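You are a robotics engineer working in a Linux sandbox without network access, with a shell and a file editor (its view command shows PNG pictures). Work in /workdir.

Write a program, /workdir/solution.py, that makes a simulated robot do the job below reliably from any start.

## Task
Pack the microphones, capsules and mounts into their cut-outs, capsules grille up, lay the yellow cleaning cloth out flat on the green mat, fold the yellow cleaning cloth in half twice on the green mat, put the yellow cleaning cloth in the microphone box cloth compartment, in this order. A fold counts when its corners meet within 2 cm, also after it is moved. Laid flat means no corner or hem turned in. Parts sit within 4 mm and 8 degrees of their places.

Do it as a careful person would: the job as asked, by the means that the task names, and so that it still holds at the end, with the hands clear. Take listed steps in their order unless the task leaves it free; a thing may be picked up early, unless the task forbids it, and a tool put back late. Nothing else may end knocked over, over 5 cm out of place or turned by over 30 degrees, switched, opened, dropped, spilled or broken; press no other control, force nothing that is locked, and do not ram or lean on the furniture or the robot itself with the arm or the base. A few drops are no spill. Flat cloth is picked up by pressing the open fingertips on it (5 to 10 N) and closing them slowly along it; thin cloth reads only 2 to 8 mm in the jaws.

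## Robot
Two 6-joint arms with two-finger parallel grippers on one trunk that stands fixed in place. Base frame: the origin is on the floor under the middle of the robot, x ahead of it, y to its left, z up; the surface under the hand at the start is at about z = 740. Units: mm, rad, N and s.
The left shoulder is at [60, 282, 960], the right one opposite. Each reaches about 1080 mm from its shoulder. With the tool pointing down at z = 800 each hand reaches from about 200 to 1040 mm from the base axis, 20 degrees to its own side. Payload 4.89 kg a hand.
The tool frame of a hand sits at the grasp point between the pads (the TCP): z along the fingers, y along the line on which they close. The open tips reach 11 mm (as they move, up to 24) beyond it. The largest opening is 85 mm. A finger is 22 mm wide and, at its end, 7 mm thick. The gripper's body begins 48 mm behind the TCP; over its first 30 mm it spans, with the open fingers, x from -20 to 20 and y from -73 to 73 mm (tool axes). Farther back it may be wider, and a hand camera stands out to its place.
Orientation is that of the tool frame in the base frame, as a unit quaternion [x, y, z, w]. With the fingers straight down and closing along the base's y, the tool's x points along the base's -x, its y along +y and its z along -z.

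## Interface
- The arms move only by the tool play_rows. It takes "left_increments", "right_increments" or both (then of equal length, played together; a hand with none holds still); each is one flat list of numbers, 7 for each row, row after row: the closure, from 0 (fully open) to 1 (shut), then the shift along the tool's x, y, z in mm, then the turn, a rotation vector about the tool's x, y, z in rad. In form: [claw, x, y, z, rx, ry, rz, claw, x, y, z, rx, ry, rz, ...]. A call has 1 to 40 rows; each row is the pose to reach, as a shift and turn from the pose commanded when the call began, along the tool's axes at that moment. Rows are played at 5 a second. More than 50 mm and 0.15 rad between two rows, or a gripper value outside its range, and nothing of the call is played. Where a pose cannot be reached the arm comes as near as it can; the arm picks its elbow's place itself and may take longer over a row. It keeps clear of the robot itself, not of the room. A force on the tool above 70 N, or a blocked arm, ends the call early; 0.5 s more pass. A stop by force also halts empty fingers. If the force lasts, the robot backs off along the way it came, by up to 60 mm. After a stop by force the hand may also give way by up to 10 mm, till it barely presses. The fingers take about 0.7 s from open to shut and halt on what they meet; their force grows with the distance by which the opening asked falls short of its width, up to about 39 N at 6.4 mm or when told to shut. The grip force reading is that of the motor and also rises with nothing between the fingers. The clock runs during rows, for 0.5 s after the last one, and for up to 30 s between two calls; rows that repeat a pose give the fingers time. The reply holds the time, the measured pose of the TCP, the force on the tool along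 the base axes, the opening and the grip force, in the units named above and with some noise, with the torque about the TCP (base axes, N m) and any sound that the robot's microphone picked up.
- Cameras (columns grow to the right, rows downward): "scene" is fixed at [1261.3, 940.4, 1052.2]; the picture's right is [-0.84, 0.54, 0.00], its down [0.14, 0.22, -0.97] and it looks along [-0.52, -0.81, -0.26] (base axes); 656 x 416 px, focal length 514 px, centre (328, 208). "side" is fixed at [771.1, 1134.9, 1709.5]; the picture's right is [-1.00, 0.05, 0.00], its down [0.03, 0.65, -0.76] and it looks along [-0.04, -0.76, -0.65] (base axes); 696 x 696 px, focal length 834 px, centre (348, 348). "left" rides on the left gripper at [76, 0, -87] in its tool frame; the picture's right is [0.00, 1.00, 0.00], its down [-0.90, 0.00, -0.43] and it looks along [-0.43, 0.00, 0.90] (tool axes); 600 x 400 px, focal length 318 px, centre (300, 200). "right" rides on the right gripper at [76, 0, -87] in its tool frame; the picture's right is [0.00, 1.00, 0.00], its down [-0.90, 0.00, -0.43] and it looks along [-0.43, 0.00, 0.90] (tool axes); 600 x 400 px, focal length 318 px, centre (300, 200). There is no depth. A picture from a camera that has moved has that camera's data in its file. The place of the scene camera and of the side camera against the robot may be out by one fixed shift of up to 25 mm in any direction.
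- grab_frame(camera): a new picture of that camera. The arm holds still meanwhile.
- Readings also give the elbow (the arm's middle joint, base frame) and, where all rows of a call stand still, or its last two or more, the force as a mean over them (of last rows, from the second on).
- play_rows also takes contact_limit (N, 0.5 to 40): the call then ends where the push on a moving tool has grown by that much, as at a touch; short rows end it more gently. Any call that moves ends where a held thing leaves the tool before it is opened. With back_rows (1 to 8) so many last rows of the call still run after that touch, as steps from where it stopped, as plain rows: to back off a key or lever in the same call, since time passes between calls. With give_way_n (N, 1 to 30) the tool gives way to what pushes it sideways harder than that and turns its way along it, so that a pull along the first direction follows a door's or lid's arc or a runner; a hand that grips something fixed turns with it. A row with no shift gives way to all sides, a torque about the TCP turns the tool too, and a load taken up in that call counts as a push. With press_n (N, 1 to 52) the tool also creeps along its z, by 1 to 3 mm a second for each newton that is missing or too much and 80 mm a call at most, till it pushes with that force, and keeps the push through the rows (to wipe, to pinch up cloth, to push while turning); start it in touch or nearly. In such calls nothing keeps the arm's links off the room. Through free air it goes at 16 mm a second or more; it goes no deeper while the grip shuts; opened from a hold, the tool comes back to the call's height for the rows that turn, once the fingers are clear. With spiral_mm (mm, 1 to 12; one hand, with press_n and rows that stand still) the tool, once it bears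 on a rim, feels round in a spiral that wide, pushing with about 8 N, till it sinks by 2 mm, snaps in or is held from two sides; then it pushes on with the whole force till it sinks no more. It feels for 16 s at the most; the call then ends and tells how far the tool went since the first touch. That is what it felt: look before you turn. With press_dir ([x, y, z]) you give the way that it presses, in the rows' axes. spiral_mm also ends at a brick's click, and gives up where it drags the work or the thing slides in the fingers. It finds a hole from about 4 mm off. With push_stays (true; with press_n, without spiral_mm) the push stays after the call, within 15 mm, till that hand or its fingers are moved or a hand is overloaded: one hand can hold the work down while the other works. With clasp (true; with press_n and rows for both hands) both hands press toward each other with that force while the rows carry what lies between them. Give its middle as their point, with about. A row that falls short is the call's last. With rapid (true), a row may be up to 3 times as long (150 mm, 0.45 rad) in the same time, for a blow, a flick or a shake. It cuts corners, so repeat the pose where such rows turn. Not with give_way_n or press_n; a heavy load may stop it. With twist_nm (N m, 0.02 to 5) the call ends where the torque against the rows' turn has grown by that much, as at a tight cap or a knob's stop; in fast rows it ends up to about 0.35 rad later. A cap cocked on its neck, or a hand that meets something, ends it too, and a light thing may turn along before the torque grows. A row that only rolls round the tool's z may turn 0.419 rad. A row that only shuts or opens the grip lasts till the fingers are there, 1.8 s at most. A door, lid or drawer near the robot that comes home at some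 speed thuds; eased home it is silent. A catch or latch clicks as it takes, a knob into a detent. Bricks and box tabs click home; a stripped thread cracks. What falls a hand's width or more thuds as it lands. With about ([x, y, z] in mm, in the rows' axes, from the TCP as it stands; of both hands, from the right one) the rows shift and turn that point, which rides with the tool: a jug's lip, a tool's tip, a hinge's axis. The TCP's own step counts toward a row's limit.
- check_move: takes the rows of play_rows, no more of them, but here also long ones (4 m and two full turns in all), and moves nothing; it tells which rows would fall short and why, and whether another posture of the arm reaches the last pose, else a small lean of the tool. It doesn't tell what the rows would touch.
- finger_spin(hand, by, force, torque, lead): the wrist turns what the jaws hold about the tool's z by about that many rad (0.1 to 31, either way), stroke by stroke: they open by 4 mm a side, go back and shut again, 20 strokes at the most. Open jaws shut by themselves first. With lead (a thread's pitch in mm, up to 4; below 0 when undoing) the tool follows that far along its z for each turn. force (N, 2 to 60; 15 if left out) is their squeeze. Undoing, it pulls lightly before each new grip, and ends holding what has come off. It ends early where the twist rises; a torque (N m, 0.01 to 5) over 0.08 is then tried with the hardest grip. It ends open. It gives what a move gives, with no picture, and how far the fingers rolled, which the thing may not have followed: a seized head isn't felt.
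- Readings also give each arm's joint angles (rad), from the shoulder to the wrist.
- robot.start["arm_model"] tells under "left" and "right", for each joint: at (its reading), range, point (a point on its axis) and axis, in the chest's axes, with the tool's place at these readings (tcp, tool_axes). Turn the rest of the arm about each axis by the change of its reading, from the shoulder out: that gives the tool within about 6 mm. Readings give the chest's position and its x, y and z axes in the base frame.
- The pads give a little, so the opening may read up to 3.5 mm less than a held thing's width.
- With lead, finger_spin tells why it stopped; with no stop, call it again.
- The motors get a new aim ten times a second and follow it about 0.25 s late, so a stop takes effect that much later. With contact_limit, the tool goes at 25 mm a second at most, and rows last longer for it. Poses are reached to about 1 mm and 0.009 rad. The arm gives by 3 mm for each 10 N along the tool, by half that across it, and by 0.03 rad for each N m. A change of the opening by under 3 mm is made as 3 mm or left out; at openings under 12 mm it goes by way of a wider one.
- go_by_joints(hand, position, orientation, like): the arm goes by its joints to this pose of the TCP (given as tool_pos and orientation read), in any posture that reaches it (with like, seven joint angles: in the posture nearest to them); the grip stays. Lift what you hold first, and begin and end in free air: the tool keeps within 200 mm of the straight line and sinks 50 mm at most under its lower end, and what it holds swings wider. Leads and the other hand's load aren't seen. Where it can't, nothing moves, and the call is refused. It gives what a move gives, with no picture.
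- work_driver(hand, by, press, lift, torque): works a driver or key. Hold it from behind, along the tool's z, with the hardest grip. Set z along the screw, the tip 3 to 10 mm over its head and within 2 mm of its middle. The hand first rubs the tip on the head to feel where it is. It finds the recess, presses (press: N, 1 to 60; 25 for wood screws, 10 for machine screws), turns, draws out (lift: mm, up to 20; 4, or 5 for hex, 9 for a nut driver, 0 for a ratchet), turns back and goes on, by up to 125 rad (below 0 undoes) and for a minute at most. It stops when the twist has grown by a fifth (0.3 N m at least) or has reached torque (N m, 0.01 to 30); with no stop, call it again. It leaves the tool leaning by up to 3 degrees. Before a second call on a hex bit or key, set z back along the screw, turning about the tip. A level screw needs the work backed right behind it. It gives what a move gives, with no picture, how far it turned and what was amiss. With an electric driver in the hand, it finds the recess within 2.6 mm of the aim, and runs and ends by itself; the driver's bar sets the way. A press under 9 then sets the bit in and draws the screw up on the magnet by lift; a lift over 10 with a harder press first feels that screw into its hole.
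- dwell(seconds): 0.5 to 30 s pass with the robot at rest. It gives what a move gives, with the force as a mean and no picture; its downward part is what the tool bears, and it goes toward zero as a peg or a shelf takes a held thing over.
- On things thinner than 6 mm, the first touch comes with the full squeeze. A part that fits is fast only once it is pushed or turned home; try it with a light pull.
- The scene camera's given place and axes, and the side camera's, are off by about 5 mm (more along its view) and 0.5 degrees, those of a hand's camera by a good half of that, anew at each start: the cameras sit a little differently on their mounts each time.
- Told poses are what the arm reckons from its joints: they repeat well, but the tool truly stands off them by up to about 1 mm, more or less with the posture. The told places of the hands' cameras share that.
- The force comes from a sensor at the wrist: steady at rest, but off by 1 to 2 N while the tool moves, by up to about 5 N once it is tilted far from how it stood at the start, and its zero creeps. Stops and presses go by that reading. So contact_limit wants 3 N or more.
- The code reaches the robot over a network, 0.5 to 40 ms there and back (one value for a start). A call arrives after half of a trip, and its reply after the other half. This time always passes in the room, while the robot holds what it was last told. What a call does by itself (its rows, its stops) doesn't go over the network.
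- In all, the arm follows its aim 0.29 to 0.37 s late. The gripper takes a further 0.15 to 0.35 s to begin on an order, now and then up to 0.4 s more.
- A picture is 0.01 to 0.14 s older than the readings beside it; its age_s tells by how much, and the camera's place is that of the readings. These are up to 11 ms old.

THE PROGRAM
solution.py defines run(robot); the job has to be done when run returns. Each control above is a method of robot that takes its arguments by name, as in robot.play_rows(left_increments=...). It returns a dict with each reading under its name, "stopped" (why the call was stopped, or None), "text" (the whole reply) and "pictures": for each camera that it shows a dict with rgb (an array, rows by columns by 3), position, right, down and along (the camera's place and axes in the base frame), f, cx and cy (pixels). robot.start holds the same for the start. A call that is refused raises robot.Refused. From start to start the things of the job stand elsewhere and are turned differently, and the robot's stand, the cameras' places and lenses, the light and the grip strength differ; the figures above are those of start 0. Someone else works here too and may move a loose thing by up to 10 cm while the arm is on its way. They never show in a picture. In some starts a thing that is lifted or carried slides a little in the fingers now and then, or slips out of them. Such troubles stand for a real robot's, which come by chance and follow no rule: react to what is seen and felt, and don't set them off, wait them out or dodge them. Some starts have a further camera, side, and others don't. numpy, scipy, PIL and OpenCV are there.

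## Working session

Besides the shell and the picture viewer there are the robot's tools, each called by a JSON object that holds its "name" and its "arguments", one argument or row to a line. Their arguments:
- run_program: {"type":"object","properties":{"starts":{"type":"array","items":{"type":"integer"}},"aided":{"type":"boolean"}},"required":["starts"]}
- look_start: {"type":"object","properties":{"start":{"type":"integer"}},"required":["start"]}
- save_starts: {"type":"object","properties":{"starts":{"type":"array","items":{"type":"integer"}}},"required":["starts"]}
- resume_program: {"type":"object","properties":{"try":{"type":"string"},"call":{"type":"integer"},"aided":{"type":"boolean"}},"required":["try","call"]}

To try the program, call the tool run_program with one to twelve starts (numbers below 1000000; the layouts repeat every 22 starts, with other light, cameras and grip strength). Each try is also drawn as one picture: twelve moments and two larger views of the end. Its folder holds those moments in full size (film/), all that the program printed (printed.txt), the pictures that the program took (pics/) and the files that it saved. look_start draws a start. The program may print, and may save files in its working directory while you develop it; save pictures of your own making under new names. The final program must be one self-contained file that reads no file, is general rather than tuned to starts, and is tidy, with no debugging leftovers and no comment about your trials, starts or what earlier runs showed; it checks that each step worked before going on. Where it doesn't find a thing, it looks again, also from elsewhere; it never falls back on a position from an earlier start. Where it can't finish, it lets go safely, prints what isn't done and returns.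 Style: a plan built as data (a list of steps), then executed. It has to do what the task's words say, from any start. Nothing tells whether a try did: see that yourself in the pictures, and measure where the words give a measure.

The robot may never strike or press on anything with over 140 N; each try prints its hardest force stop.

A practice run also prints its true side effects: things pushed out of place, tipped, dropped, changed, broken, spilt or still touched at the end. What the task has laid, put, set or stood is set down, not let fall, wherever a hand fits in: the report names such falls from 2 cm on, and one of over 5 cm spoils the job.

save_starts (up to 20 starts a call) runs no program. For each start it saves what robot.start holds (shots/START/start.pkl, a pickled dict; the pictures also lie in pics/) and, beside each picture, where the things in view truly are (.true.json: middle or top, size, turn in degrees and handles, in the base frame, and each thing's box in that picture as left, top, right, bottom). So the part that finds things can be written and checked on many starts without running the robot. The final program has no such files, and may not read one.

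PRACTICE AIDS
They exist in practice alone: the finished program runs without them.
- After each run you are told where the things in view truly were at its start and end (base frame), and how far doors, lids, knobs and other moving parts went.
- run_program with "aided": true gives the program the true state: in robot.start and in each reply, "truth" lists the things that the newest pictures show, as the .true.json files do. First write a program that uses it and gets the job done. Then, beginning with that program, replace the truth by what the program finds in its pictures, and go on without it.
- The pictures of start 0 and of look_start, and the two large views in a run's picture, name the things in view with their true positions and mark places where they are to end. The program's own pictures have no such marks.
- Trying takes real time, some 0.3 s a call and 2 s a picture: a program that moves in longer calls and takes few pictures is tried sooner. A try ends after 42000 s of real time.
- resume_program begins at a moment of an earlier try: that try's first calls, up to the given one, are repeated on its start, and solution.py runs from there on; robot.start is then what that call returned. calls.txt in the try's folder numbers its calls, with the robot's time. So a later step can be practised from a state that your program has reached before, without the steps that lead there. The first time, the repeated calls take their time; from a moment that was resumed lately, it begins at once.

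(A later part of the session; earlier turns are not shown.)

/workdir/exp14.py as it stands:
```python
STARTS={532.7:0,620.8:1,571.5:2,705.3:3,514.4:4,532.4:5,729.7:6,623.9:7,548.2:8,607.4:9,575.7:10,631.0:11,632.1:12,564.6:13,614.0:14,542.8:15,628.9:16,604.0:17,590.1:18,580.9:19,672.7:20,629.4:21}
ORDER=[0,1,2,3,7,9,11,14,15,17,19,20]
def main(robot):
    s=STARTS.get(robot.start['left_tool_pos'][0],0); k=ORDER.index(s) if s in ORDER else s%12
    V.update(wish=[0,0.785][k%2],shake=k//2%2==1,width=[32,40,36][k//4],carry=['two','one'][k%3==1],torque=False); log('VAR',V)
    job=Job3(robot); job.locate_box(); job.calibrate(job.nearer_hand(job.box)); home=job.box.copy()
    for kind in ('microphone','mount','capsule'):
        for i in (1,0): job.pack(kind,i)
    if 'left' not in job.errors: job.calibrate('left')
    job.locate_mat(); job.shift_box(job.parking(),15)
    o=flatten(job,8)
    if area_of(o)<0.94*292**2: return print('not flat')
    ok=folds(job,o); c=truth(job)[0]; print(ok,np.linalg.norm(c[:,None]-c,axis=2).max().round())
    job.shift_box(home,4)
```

```bash
cd /workdir; ls; wc -l src/*.py exph.py exp14.py exp21.py
```

```text
cyc.py
dv.py
exp1.py
exp10.py
exp11.py
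exp12.py
exp13.py
exp14.py
exp15.py
exp16.py
exp17.py
exp18.py
exp19.py
exp2.py
exp20.py
exp21.py
exp3.py
exp4.py
exp5.py
exp6.py
exp7.py
exp8.py
exp9.py
exph.py
exphead.py
fake.py
fake2.py
fake3.py
fake4.py
fake5.py
lastpics.py
lay.py
mk.sh
mont.py
pics
reach.py
runs
shots
show.py
solution.py
src
st.py
start0
t1.py
t10.py
t11.py
t12.py
t13.py
t14.py
t15.py
t16.py
t17.py
t18.py
t19.py
t2.py
t20.py
t21.py
t3.py
t4.py
t5.py
t6.py
t7.py
t8.py
t9.py
tools_summary.py
v
var.sh
  109 src/base.py
  127 src/cloth.py
   32 src/dev.py
  274 src/job.py
  108 src/job2.py
  399 src/job3.py
  138 src/kit.py
  210 src/motion.py
  188 src/vision.py
   46 exph.py
   14 exp14.py
   32 exp21.py
 1677 total
```

```bash
cd /workdir; cat src/motion.py
```

```text
import itertools
from collections import namedtuple

import cv2
import numpy as np
from scipy import ndimage, optimize
from scipy.spatial.transform import Rotation

HANDS = ("left", "right")
UP = np.array([0.0, 0.0, 1.0])
TIP = 24.0            # the shut fingertips end this far beyond the TCP
FULL_OPEN = 85.0
TABLE = 740.0


def unit(v):
    return np.asarray(v, float) / max(np.linalg.norm(v), 1e-9)


def heading(angle):
    return np.array([np.cos(angle), np.sin(angle), 0.0])


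def angle_of(v):
    return float(np.arctan2(v[1], v[0]))


def wrap(angle, period=2 * np.pi):
    return (angle + period / 2) % period - period / 2


def at(point, z):
    return np.array([point[0], point[1], z], float)


def turn(vector):
    return Rotation.from_rotvec(vector).as_matrix()


def tool_down(yaw, lean=0.0):
    """Tool axes with the camera looking toward `yaw`, the fingers leaning that way by `lean`."""
    return turn(UP * yaw) @ turn([0.0, -lean, 0.0]) @ np.diag([-1.0, 1.0, -1.0])


class Arm:
    """Geometry of one arm and the pose and opening that it was last told."""
    LONGEST, SHORTEST, ROLL = 806.0, 170.0, 2.9

    def __init__(self, name, start):
        self.name = name
        points = np.array(start["arm_model"][name]["point"], float)
        self.base = points[0] + np.array(start["chest position"], float)
        self.offset = 135.0 * np.sign(points[0][1])
        self.opening = FULL_OPEN
        self.sync(start)

    def sync(self, reply):
        self.axes = Rotation.from_quat(reply[self.name + "_orientation"]).as_matrix()
        self.tip = np.array(reply[self.name + "_tool_pos"], float) + TIP * self.axes[:, 2]

    def bearing(self, point):
        return angle_of(point - self.base)

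    def posture(self, tip, axes):
        """Distance from the shoulder to the wrist, and the roll of the last joint."""
        wrist = tip - (242.0 + TIP) * axes[:, 2] - self.base
        radius = max(np.hypot(wrist[0], wrist[1]), abs(self.offset))
        ahead = heading(angle_of(wrist) + np.arcsin(self.offset / radius))
        link = unit(np.cross(axes[:, 2], np.cross(UP, ahead)))
        wrist = wrist - 100.0 * link
        roll = np.arctan2(link @ axes[:, 1] * -1.0, -link @ axes[:, 0])
        span = np.hypot(wrist @ ahead, wrist[2])
        return (span if wrist @ ahead > 0 else 0.0), roll

    def reaches(self, tip, axes, margin=0.0):
        span, roll = self.posture(tip, axes)
        return self.SHORTEST + margin <= span <= self.LONGEST - margin and abs(roll) <= self.ROLL

    def stretched(self, tip, axes):
        """The axes, leaned along the arm by as little as brings the tip within reach."""
        span = self.posture(tip, axes)[0]
        if self.SHORTEST <= span <= self.LONGEST:
            return axes
        hinge = np.cross(heading(self.bearing(tip)), UP) * (1.0 if span > self.LONGEST else -1.0)
        best, least = axes, np.inf
        for lean in np.arange(0.01, 1.0, 0.01):
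            leaned = turn(hinge * lean) @ axes
            if leaned[2, 2] > -0.55:
                break
            span = self.posture(tip, leaned)[0]
            miss = max(span - self.LONGEST, self.SHORTEST - span)
            if miss < least:
                best, least = leaned, miss
            if miss <= 0:
                break
        return best

    def upright(self, point, yaw, wish=0.0, most=0.5):
        """The lean about the closing line, as near to the wish as may be, that reaches down to this point; or None."""
        for lean in sorted(np.arange(-most, most + 0.01, 0.02), key=lambda lean: abs(lean - wish)):
            if all(self.reaches(point + UP * rise, tool_down(yaw, lean), 3.0) for rise in (0, 30)):
                return lean
        return None

    def body(self, tip, axes):
        """Balls (x, y, z, radius) that stand for the fingers, the camera, the wrist and the forearm."""
        balls = [np.r_[tip - back * axes[:, 2], radius] for back, radius in ((15, 25), (70, 45), (130, 50), (200, 50), (270, 55))]
        balls.append(np.r_[tip + axes @ [76.0, 0.0, -87.0 - TIP], 30.0])
        wrist = balls[4][:3]
        return np.array(balls + [np.r_[at(wrist + share * (self.base - wrist), wrist[2]), 55.0] for share in (0.15, 0.3, 0.5)])

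    def spelled(self, tip, axes):
        """A pose as tip, lean and yaw; between two of them the roll goes the way round that the last joint allows."""
        lean = unit(np.cross(-UP, axes[:, 2])) * np.arccos(np.clip(-axes[2, 2], -1.0, 1.0))
        free = self.bearing(tip) + wrap(self.posture(tip, axes)[1])
        return np.r_[tip, lean, free + wrap(angle_of(-(turn(-lean) @ axes)[:, 0]) - free)]


class Halt(Exception):
    """A step cannot go on."""


class Rig:
    """Moves the fingertips of one or both hands through waypoints in the base frame."""

    def __init__(self, robot):
        self.robot = robot
        self.reply = robot.start
        self.arms = {name: Arm(name, robot.start) for name in HANDS}
        for name, arm in self.arms.items():
            if self.read(name, "opening") < FULL_OPEN - 3:
                arm.opening = max(0.0, self.read(name, "opening") - 8.0 * (self.read(name, "grip_force") > 4))

    def read(self, hand, what):
        return self.reply[f"{hand}_{what}"]

    def apart(self, rows):
        """Whether the two arms keep clear of each other in all these poses (tip, axes)."""
        for left, right in zip(rows["left"], rows["right"]):
            one, other = self.arms["left"].body(*left[:2])[:, None], self.arms["right"].body(*right[:2])
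            if (np.linalg.norm(one[..., :3] - other[:, :3], axis=2) - one[..., 3] - other[:, 3]).min() < 4.0:
                return False
        return True

    def rows(self, ways, step):
        """Rows (tip, axes, opening) for each hand; the hands pass their waypoints together."""
        last = {hand: (self.arms[hand].tip, self.arms[hand].axes, self.arms[hand].opening) for hand in ways}
        rows = {hand: [last[hand]] for hand in ways}
        for index in range(max(map(len, ways.values()))):
            ends = {}
            for hand, way in ways.items():
                given = tuple(way[min(index, len(way) - 1)]) + (None, None)
                goal = tuple(old if new is None else new for old, new in zip(last[hand], given))
                ends[hand] = [np.r_[self.arms[hand].spelled(*pose[:2]), pose[2]] for pose in (last[hand], goal)]
                last[hand] = goal
            count = max(max(np.linalg.norm((end - start)[:3]) / step, np.linalg.norm((end - start)[3:7]) / 0.14, 1.0)
                        for start, end in ends.values())
            for share in np.linspace(0.0, 1.0, int(np.ceil(count - 1e-6)) + 1)[1:]:
                goals = {}
                for hand, (start, end) in ends.items():
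                    mix = start + share * (end - start)
                    goals[hand] = mix[:3], self.arms[hand].stretched(mix[:3], turn(mix[3:6]) @ tool_down(mix[6])), mix[7]
                self.extend(rows, goals)
        return {hand: own[1:] for hand, own in rows.items()}

    @staticmethod
    def extend(rows, goals):
        """Adds each hand's goal to its rows, in as many steps as the robot needs."""
        starts = {hand: rows[hand][-1] for hand in goals}
        spins = {hand: Rotation.from_matrix(goals[hand][1] @ starts[hand][1].T).as_rotvec() for hand in goals}
        count = int(max(max((np.linalg.norm(goals[hand][0] - starts[hand][0]) + TIP * np.linalg.norm(spin)) / 49.5,
                            np.linalg.norm(spin) / 0.148) for hand, spin in spins.items())) + 1
        for share in np.arange(1, count + 1) / count:
            for hand, (tip, axes, opening) in starts.items():
                rows[hand].append((tip + share * (goals[hand][0] - tip), turn(share * spins[hand]) @ axes,
                                   opening + share * (goals[hand][2] - opening)))

    def play(self, rows, **options):
        """Plays the rows and returns why they were stopped, or None."""
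        for first in range(0, max(map(len, rows.values())), 40):
            increments = {}
            for hand, own in rows.items():
                arm, flat = self.arms[hand], []
                for tip, axes, opening in own[first:first + 40]:
                    flat.append(np.clip(1.0 - opening / FULL_OPEN, 0.0, 1.0))
                    flat.extend(arm.axes.T @ (tip - arm.tip - TIP * (axes[:, 2] - arm.axes[:, 2])))
                    flat.extend(Rotation.from_matrix(arm.axes.T @ axes).as_rotvec())
                increments[hand + "_increments"] = [float(value) for value in flat]
            self.reply = self.robot.play_rows(**increments, **options)
            stopped = self.reply["stopped"]
            for hand, own in rows.items():
                arm = self.arms[hand]
                arm.tip, arm.axes, arm.opening = own[first:first + 40][-1]
                miss = np.linalg.norm(arm.tip - TIP * arm.axes[:, 2] - self.read(hand, "tool_pos"))
                if miss > 15.0 and not stopped:
                    stopped = f"the {hand} hand fell short"
            if stopped or "press_n" in options:
                for hand in rows:
                    self.arms[hand].sync(self.reply)
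            if stopped:
                return stopped
        return None

    def move(self, step=45.0, hold=0, options=None, **ways):
        """ways: for each hand a list of (tip, axes, opening); None keeps what was before."""
        rows = self.rows(ways, step)
        return self.play({hand: own + own[-1:] * hold for hand, own in rows.items()}, **(options or {}))

    def picture(self, camera):
        return self.robot.grab_frame(camera=camera)["pictures"][camera]
```

```bash
cd /workdir; cat src/vision.py src/cloth.py
```

```text
# ---------------------------------------------------------------- pictures

def project(picture, points):
    """Pixels at which the picture shows these points."""
    rel = np.asarray(points, float) - picture["position"]
    depth = np.maximum(rel @ picture["along"], 1e-3)
    return np.stack([picture["cx"] + picture["f"] * (rel @ picture["right"]) / depth,
                     picture["cy"] + picture["f"] * (rel @ picture["down"]) / depth], -1) - 0.5


def rays(picture, pixels):
    pixels = np.asarray(pixels, float) + 0.5
    return (picture["along"] + (pixels[..., :1] - picture["cx"]) / picture["f"] * picture["right"]
            + (pixels[..., 1:] - picture["cy"]) / picture["f"] * picture["down"])


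def on_level(picture, pixels, z):
    """Where the rays through these pixels meet the level z."""
    ray = rays(picture, pixels)
    return picture["position"] + ray * ((z - picture["position"][2]) / np.minimum(ray[..., 2:], -1e-3))


def remounted(picture, error):
    """The picture with its camera shifted and turned by this error of its mount."""
    axes = np.c_[picture["right"], picture["down"], picture["along"]]
    right, down, along = (axes @ turn(error[3:])).T
    return dict(picture, position=picture["position"] + axes @ error[:3], right=right, down=down, along=along)


def sample(image, pixels):
    pixels = np.asarray(pixels, np.float32)
    return cv2.remap(image, pixels[..., 0], pixels[..., 1], cv2.INTER_LINEAR, borderMode=cv2.BORDER_REPLICATE)


def in_sight(picture, pixels, border=2.0):
    """Which of these pixels lie in the picture and are not hidden by the fingers."""
    height, width = picture["rgb"].shape[:2]
    column, row = pixels[..., 0], pixels[..., 1]
    inside = (column > border) & (column < width - 1 - border) & (row > border) & (row < height - 1 - border)
    side, down = (column - picture["cx"]) / picture["f"], (row - picture["cy"]) / picture["f"]
    if picture.get("opening", FULL_OPEN) < FULL_OPEN:
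        return inside & (down < 0.04)
    return inside & ((down < 0.125) | (abs(side) < 0.31))


def placed(pose, points):
    """Base-frame points from points given in the frame of a pose (x, y, yaw) on the table."""
    return np.asarray(points, float) @ turn(UP * pose[2]).T + at(pose, TABLE)


def within(pose, points):
    return (np.asarray(points, float) - at(pose, TABLE)) @ turn(UP * pose[2])


class Chart:
    """A picture redrawn as seen from straight above, true to scale at one height over the table."""

    def __init__(self, picture, pose, half, height=0.0, scale=2.0):
        self.pose, self.half, self.height, self.scale = pose, half, height, scale
        count = int(round(2 * half / scale)) + 1
        self.points = self.point(np.dstack(np.meshgrid(np.arange(count), np.arange(count))))
        pixels = project(picture, self.points)
        self.seen = in_sight(picture, pixels)
        self.rgb = sample(picture["rgb"].astype(np.float32), pixels)
        self.hue = self.rgb / (self.rgb.sum(2, keepdims=True) + 10.0)

    def point(self, cells):
        flat = np.asarray(cells, float) * self.scale - self.half
        return placed(self.pose, np.concatenate([flat, np.full_like(flat[..., :1], self.height)], -1))

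    def cell(self, points):
        return (within(self.pose, points)[..., :2] + self.half) / self.scale

    def shows(self, colour):
        red, green, blue = np.moveaxis(self.hue, 2, 0)
        return self.seen & {
            "blue": (blue - red > 0.09) & (blue - green > 0.03),
            "green": (green - red > 0.05) & (green - blue > 0.04),
            "yellow": (green - blue > 0.19) & (red > green),
            "wood": (red - blue > 0.09) & (green - blue > 0.025) & (green - blue < 0.17) & (red - green < 0.17),
            "grey": (abs(red - blue) < 0.08) & (abs(green - (red + blue) / 2) < 0.03),
        }[colour]


def match(picture, around, half, height, colours, pattern):
    """The pose round this point at which the pattern's weights, one layer for each colour, suit the picture best."""
    scale, reach = 5.0, 56
    chart = Chart(picture, np.r_[around[:2], 0.0], half + scale * reach, height, scale)
    layers = [chart.shows(colour).astype(np.float32) for colour in colours]
    grid = np.dstack(np.meshgrid(*[np.arange(-reach, reach + 1) * scale] * 2))
    best, pose = 0.45, None
    for yaw in np.radians(np.arange(0, 360, 4)):
        weights = np.float32(pattern(*np.moveaxis(grid @ turn(UP * yaw)[:2, :2], 2, 0)))
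        score = sum(cv2.matchTemplate(layer, weight, cv2.TM_CCORR) for layer, weight in zip(layers, weights))
        _, top, _, cell = cv2.minMaxLoc(score / np.maximum(weights, 0).sum())
        if top > best:
            best, pose = top, np.r_[chart.point(np.add(cell, reach))[:2], yaw]
    return pose


def blobs(mask, least):
    """The connected parts of the mask with at least so many cells, largest first."""
    labels, _ = ndimage.label(mask)
    sizes = np.bincount(labels.ravel())[1:]
    return [labels == index + 1 for index in np.argsort(-sizes) if sizes[index] >= least]


# ---------------------------------------------------------------- outlines

SHADES = {"red": (1, 0, 0), "less red": (-1, 0, 0), "blue": (0, 0, 1), "warm": (0.5, 0, -0.5), "cool": (-0.7, 0, 0.7)}


def side(start, end, count, heights, shade):
    """Points of a straight edge with the outside to its right.

    Each is (x, y, normal x, normal y, height seen from outside, height seen from inside, shade),
    where the shade is the mix of colours that is stronger on the outside.
    """
    normal = np.cross(unit(at(np.subtract(end, start), 0)), UP)[:2]
    return [(*point, *normal, *heights, *SHADES[shade]) for point in np.linspace(start, end, count)]


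def rectangle(middle, half, inset, spacing, heights, shade):
    points = []
    for quarter in range(4):
        out, along = heading(quarter * np.pi / 2)[:2], heading((quarter + 1) * np.pi / 2)[:2]
        reach = abs(along) @ half - inset
        centre = np.add(middle, out * (abs(out) @ half))
        count = int(np.clip(2 * reach / spacing, 5, 12))
        points += side(centre - along * reach, centre + along * reach, count, heights, shade)
    return points


def circle(middle, radius, heights, shade, sense=1.0):
    normals = [heading(angle)[:2] for angle in np.arange(16) * np.pi / 8]
    return [(*(middle + radius * n), *(sense * n), *heights, *SHADES[shade]) for n in normals]


def find_edges(picture, outline, pose, reach):
    """For each point of the outline, the strongest fitting edge within `reach` pixels."""
    normals = np.c_[outline[:, 2:4], np.zeros(len(outline))]
    outside = ((within(pose, picture["position"])[:2] - outline[:, :2]) * outline[:, 2:4]).sum(1) > 0
    points = np.c_[outline[:, :2], np.where(outside, outline[:, 4], outline[:, 5])]
    pixels = project(picture, placed(pose, points))
    along = project(picture, placed(pose, points + np.cross(UP, normals))) - pixels
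    along /= np.linalg.norm(along, axis=1, keepdims=True)
    across = along[:, ::-1] * [-1, 1]
    across *= np.sign(((project(picture, placed(pose, points + normals)) - pixels) * across).sum(1))[:, None]
    offsets = np.arange(-reach - 1, reach + 1.01, 0.5)
    line = pixels[:, None] + offsets[:, None] * across[:, None]
    rgb = picture["rgb"].astype(np.float32)
    colours = sum(sample(rgb, line + shift * along[:, None]) for shift in (-1.5, 0, 1.5)) / 3
    profile = (colours * outline[:, None, 6:]).sum(2)
    rise = profile[:, 2:] - profile[:, :-2]
    peak = np.clip(rise.argmax(1), 1, rise.shape[1] - 2)
    before, top, after = (rise[np.arange(len(peak)), peak + shift] for shift in (-1, 0, 1))
    offset = offsets[peak + 1] + 0.25 * (before - after) / np.minimum(before - 2 * top + after, -1e-6)
    visible = in_sight(picture, pixels, reach + 3)
    found = visible & (top >= np.maximum(np.maximum(before, after), 0.045 * colours.mean((1, 2)) + 0.5))
    return points[found], (pixels + offset[:, None] * across)[found], across[found], visible.sum()


def tamed(misses):
    """Residuals in which the outliers count for little."""
    return np.sign(misses) * np.sqrt(np.log1p(misses ** 2))


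def fit_outline(pictures, outline, pose, reaches=(6, 3, 2), calibrate=False):
    """Pose of an outline that suits the pictures, the share of it confirmed, and the camera's error."""
    spread = np.array([20, 20, 0.3] + [2.0, 2.0, 4.0, 0.003, 0.003, 0.003] * calibrate)
    guess = np.r_[pose[:3], np.zeros(6 * calibrate)]
    value = guess

    def views(value):
        return [remounted(picture, value[3:]) for picture in pictures] if calibrate else pictures

    def misses(value, edges):
        return np.concatenate([((project(view, placed(value, points)) - pixels) * across).sum(1)
                               for view, (points, pixels, across, _) in zip(views(value), edges)])

    for reach in reaches:
        edges = [find_edges(view, outline, value, reach) for view in views(value)]
        value = optimize.least_squares(lambda v: np.r_[tamed(misses(v, edges) / (0.2 * reach)), (v - guess) / spread],
                                       value, x_scale=spread).x
    share = (abs(misses(value, edges)) < 1.0).sum() / max(sum(edge[3] for edge in edges), 12)
    return value[:3], share, value[3:]


# ---------------------------------------------------------------- the mat and the cloth

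MAT_HALF = (185.0, 200.0)         # the mat's x points away from the robot, its y to the left
SIDE = 292.0                      # of the square cloth


def find_mat(picture, around):
    """Pose of the mat and the share of its edge that the picture confirms."""
    def pattern(x, y):
        beyond = np.maximum(abs(x) - MAT_HALF[0], abs(y) - MAT_HALF[1])
        return [(beyond < 0) - 3.0 * ((beyond > 0) & (beyond < 30)), -3.0 * (beyond < 0)]

    pose = match(picture, around, 250, 0.0, ("green", "wood"), pattern)
    if pose is None:
        return None, 0.0
    outline = np.array(rectangle((0, 0), MAT_HALF, 10, 20, (0, 0), "red"))
    fits = [fit_outline([picture], outline, pose + [0, 0, yaw], (12, 6, 3))[:2] for yaw in (0, np.pi / 2)]
    pose, share = max(fits, key=lambda fit: fit[1])
    return pose + [0, 0, np.pi * (heading(pose[2]) @ at(pose, 0) < 0)], share


def yellow_area(picture, around, half=450.0, height=1.0):
    """The outline of the largest yellow area as points 1 mm apart, and whether all of it is in sight."""
    chart = Chart(picture, np.r_[around[:2], 0.0], half, height, half / 450.0)
    found = blobs(ndimage.binary_opening(chart.shows("yellow"), iterations=2), 1500)
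    ground = chart.shows("green") | chart.shows("wood")
    if not found or not ground.any():
        return None, False
    red, green, blue = np.moveaxis(chart.hue, 2, 0)
    pale = chart.seen & (green - blue > np.median((green - blue)[ground]) + 0.05) & (red - green < 0.8 * (green - blue))
    pale = ndimage.binary_closing(pale & ndimage.binary_dilation(found[0], iterations=40), iterations=2)
    mask = blobs(pale | found[0], 1)[0]
    contour = max(cv2.findContours(mask.astype(np.uint8), cv2.RETR_EXTERNAL, cv2.CHAIN_APPROX_NONE)[0], key=len)
    points = chart.point(ndimage.gaussian_filter1d(contour[::-1, 0].astype(float), 1.0, axis=0, mode="wrap"))
    way = np.r_[0, np.cumsum(np.linalg.norm(np.diff(points, axis=0), axis=1))]
    points = np.stack([np.interp(np.arange(way[-1]), way, axis) for axis in points.T], 1)
    return points, not (mask & ~ndimage.binary_erosion(chart.seen, iterations=3)).any()


def bare_table(picture, mat, box):
    """A chart round the mat, and its cells on which nothing but the box stands."""
    chart = Chart(picture, mat, 760.0, 0.0, 2.0)
    wood, light, warmth = chart.shows("wood"), chart.rgb.sum(2), cv2.blur(chart.hue[..., 0] - chart.hue[..., 2], (3, 3))
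    beside = wood & (clearance(chart.points, box, BOX_HALF) < 100)
    bare = wood & (light > 0.5 * np.median(light[beside])) & (warmth > 0.7 * np.median(warmth[beside]))
    bare |= clearance(chart.points, mat, MAT_HALF) < 8
    solid = placed(box, [(x * BOX_HALF[0], y * BOX_HALF[1], z) for x in (-1, 1) for y in (-1, 1) for z in (0, RIM + 8)])
    hull = cv2.convexHull(chart.cell(on_level(picture, project(picture, solid), TABLE)).round().astype(np.int32))
    hidden = cv2.fillConvexPoly(np.zeros(bare.shape, np.uint8), hull, 1)
    return chart, bare & ~chart.shows("yellow") | ndimage.binary_dilation(hidden, iterations=4)


Corner = namedtuple("Corner", "point out angle gap hems lengths")


def straight_run(points):
    """A point on, the direction of and the length of the straight line with which these points begin."""
    best = None
    for count in range(20, len(points), 4):
        part = points[5:count]
        middle = part.mean(0)
        along = np.linalg.svd(part - middle, full_matrices=False)[2][0]
        if best and abs((part - middle) @ np.cross(UP, along)).max() > 1.5 + 0.012 * count:
            break
        if count <= 40:
            line = middle, along * np.sign(along @ (part[-1] - part[0]))
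        best = (*line, float(count))
    return best


def corners_of(outline):
    """The outline's tips; `gap` tells by how much a tip falls short of the point where its two sides meet."""
    before, after = np.roll(outline, 16, 0) - outline, np.roll(outline, -16, 0) - outline
    bend = np.pi - np.arctan2(np.cross(after, before)[:, 2], (after * before).sum(1)) % (2 * np.pi)
    corners = []
    for index in np.flatnonzero((bend > 0.6) & (bend == ndimage.maximum_filter1d(bend, 25, mode="wrap"))):
        ahead = np.roll(outline, -index, 0)
        (first, one, long_one), (second, other, long_other) = (straight_run(way[:330]) for way in (ahead, ahead[::-1]))
        meet = first + one * np.cross(second - first, other)[2] / max(np.cross(one, other)[2], 0.2)
        out = unit(np.cross(other - one, UP)) * -1.0
        gap = (meet - ahead[0]) @ out
        point = meet if np.linalg.norm(meet - ahead[0]) < 5 else ahead[0]
        corners.append(Corner(point, out, np.arccos(np.clip(one @ other, -1, 1)), gap, (one, other), (long_one, long_other)))
    return corners


def edge_point(path, distance, sense):
    """The first point of the outline, walked in this sense, that lies so far from its beginning, as a tip that is no corner."""
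    index = int(np.argmax(np.linalg.norm(path - path[0], axis=1) > distance))
    along = sense * unit(path[(index + 15) % len(path)] - path[index - 15])
    return Corner(path[index], np.cross(along, UP), np.pi, 0.0, (along, -along), (0.0, 0.0))


def trueness(corner):
    """From 0 to 1: how much the tip looks like a corner of the cloth itself."""
    square = np.exp(-((corner.angle - np.pi / 2) / 0.3) ** 2)
    sharp = np.exp(-(max(corner.gap - 2.0, 0.0) / 3.0) ** 2)
    return square * sharp * np.sqrt(np.minimum(corner.lengths, 80).sum() / 160)


def area_of(outline):
    return abs(np.cross(outline - outline[0], np.roll(outline, 1, 0) - outline[0])[:, 2].sum()) / 2


def quadrangle(outline, mat):
    """Corners where the sides of an open or folded cloth meet: near right, far right, far left and near left."""
    flat = within(mat, outline)[:, :2]
    rough = cv2.boxPoints(cv2.minAreaRect(np.float32(flat)))
    rough = rough[np.argsort([angle_of(point - rough.mean(0)) for point in rough])]
    lines = []
    for start, end in zip(np.roll(rough, 1, 0), rough):
        length = np.linalg.norm(end - start)
        along, off = ((flat - start) @ axis for axis in (unit(end - start), unit(end - start)[::-1] * [-1, 1]))
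        near = flat[(abs(along - length / 2) < length / 2 - 15) & (abs(off) < 45)]
        dx, dy, x, y = cv2.fitLine(np.float32(near if len(near) > 10 else [start, end]), cv2.DIST_HUBER, 1.5, 0.01, 0.01).ravel()
        lines.append(np.cross([x, y, 1.0], [x + dx, y + dy, 1.0]))
    meets = np.cross(lines, np.roll(lines, -1, 0))
    points = placed(mat, np.c_[meets[:, :2] / meets[:, 2:], np.zeros(4)])
    corners = []
    for point, *others in zip(points, np.roll(points, -1, 0), np.roll(points, 1, 0)):
        hems = [unit(other - point) for other in others]
        out = -unit(hems[0] + hems[1])
        corners.append(Corner(point, out, np.arccos(hems[0] @ hems[1]), -((outline - point) @ out).max(),
                              hems, [np.linalg.norm(other - point) for other in others]))
    return corners
```

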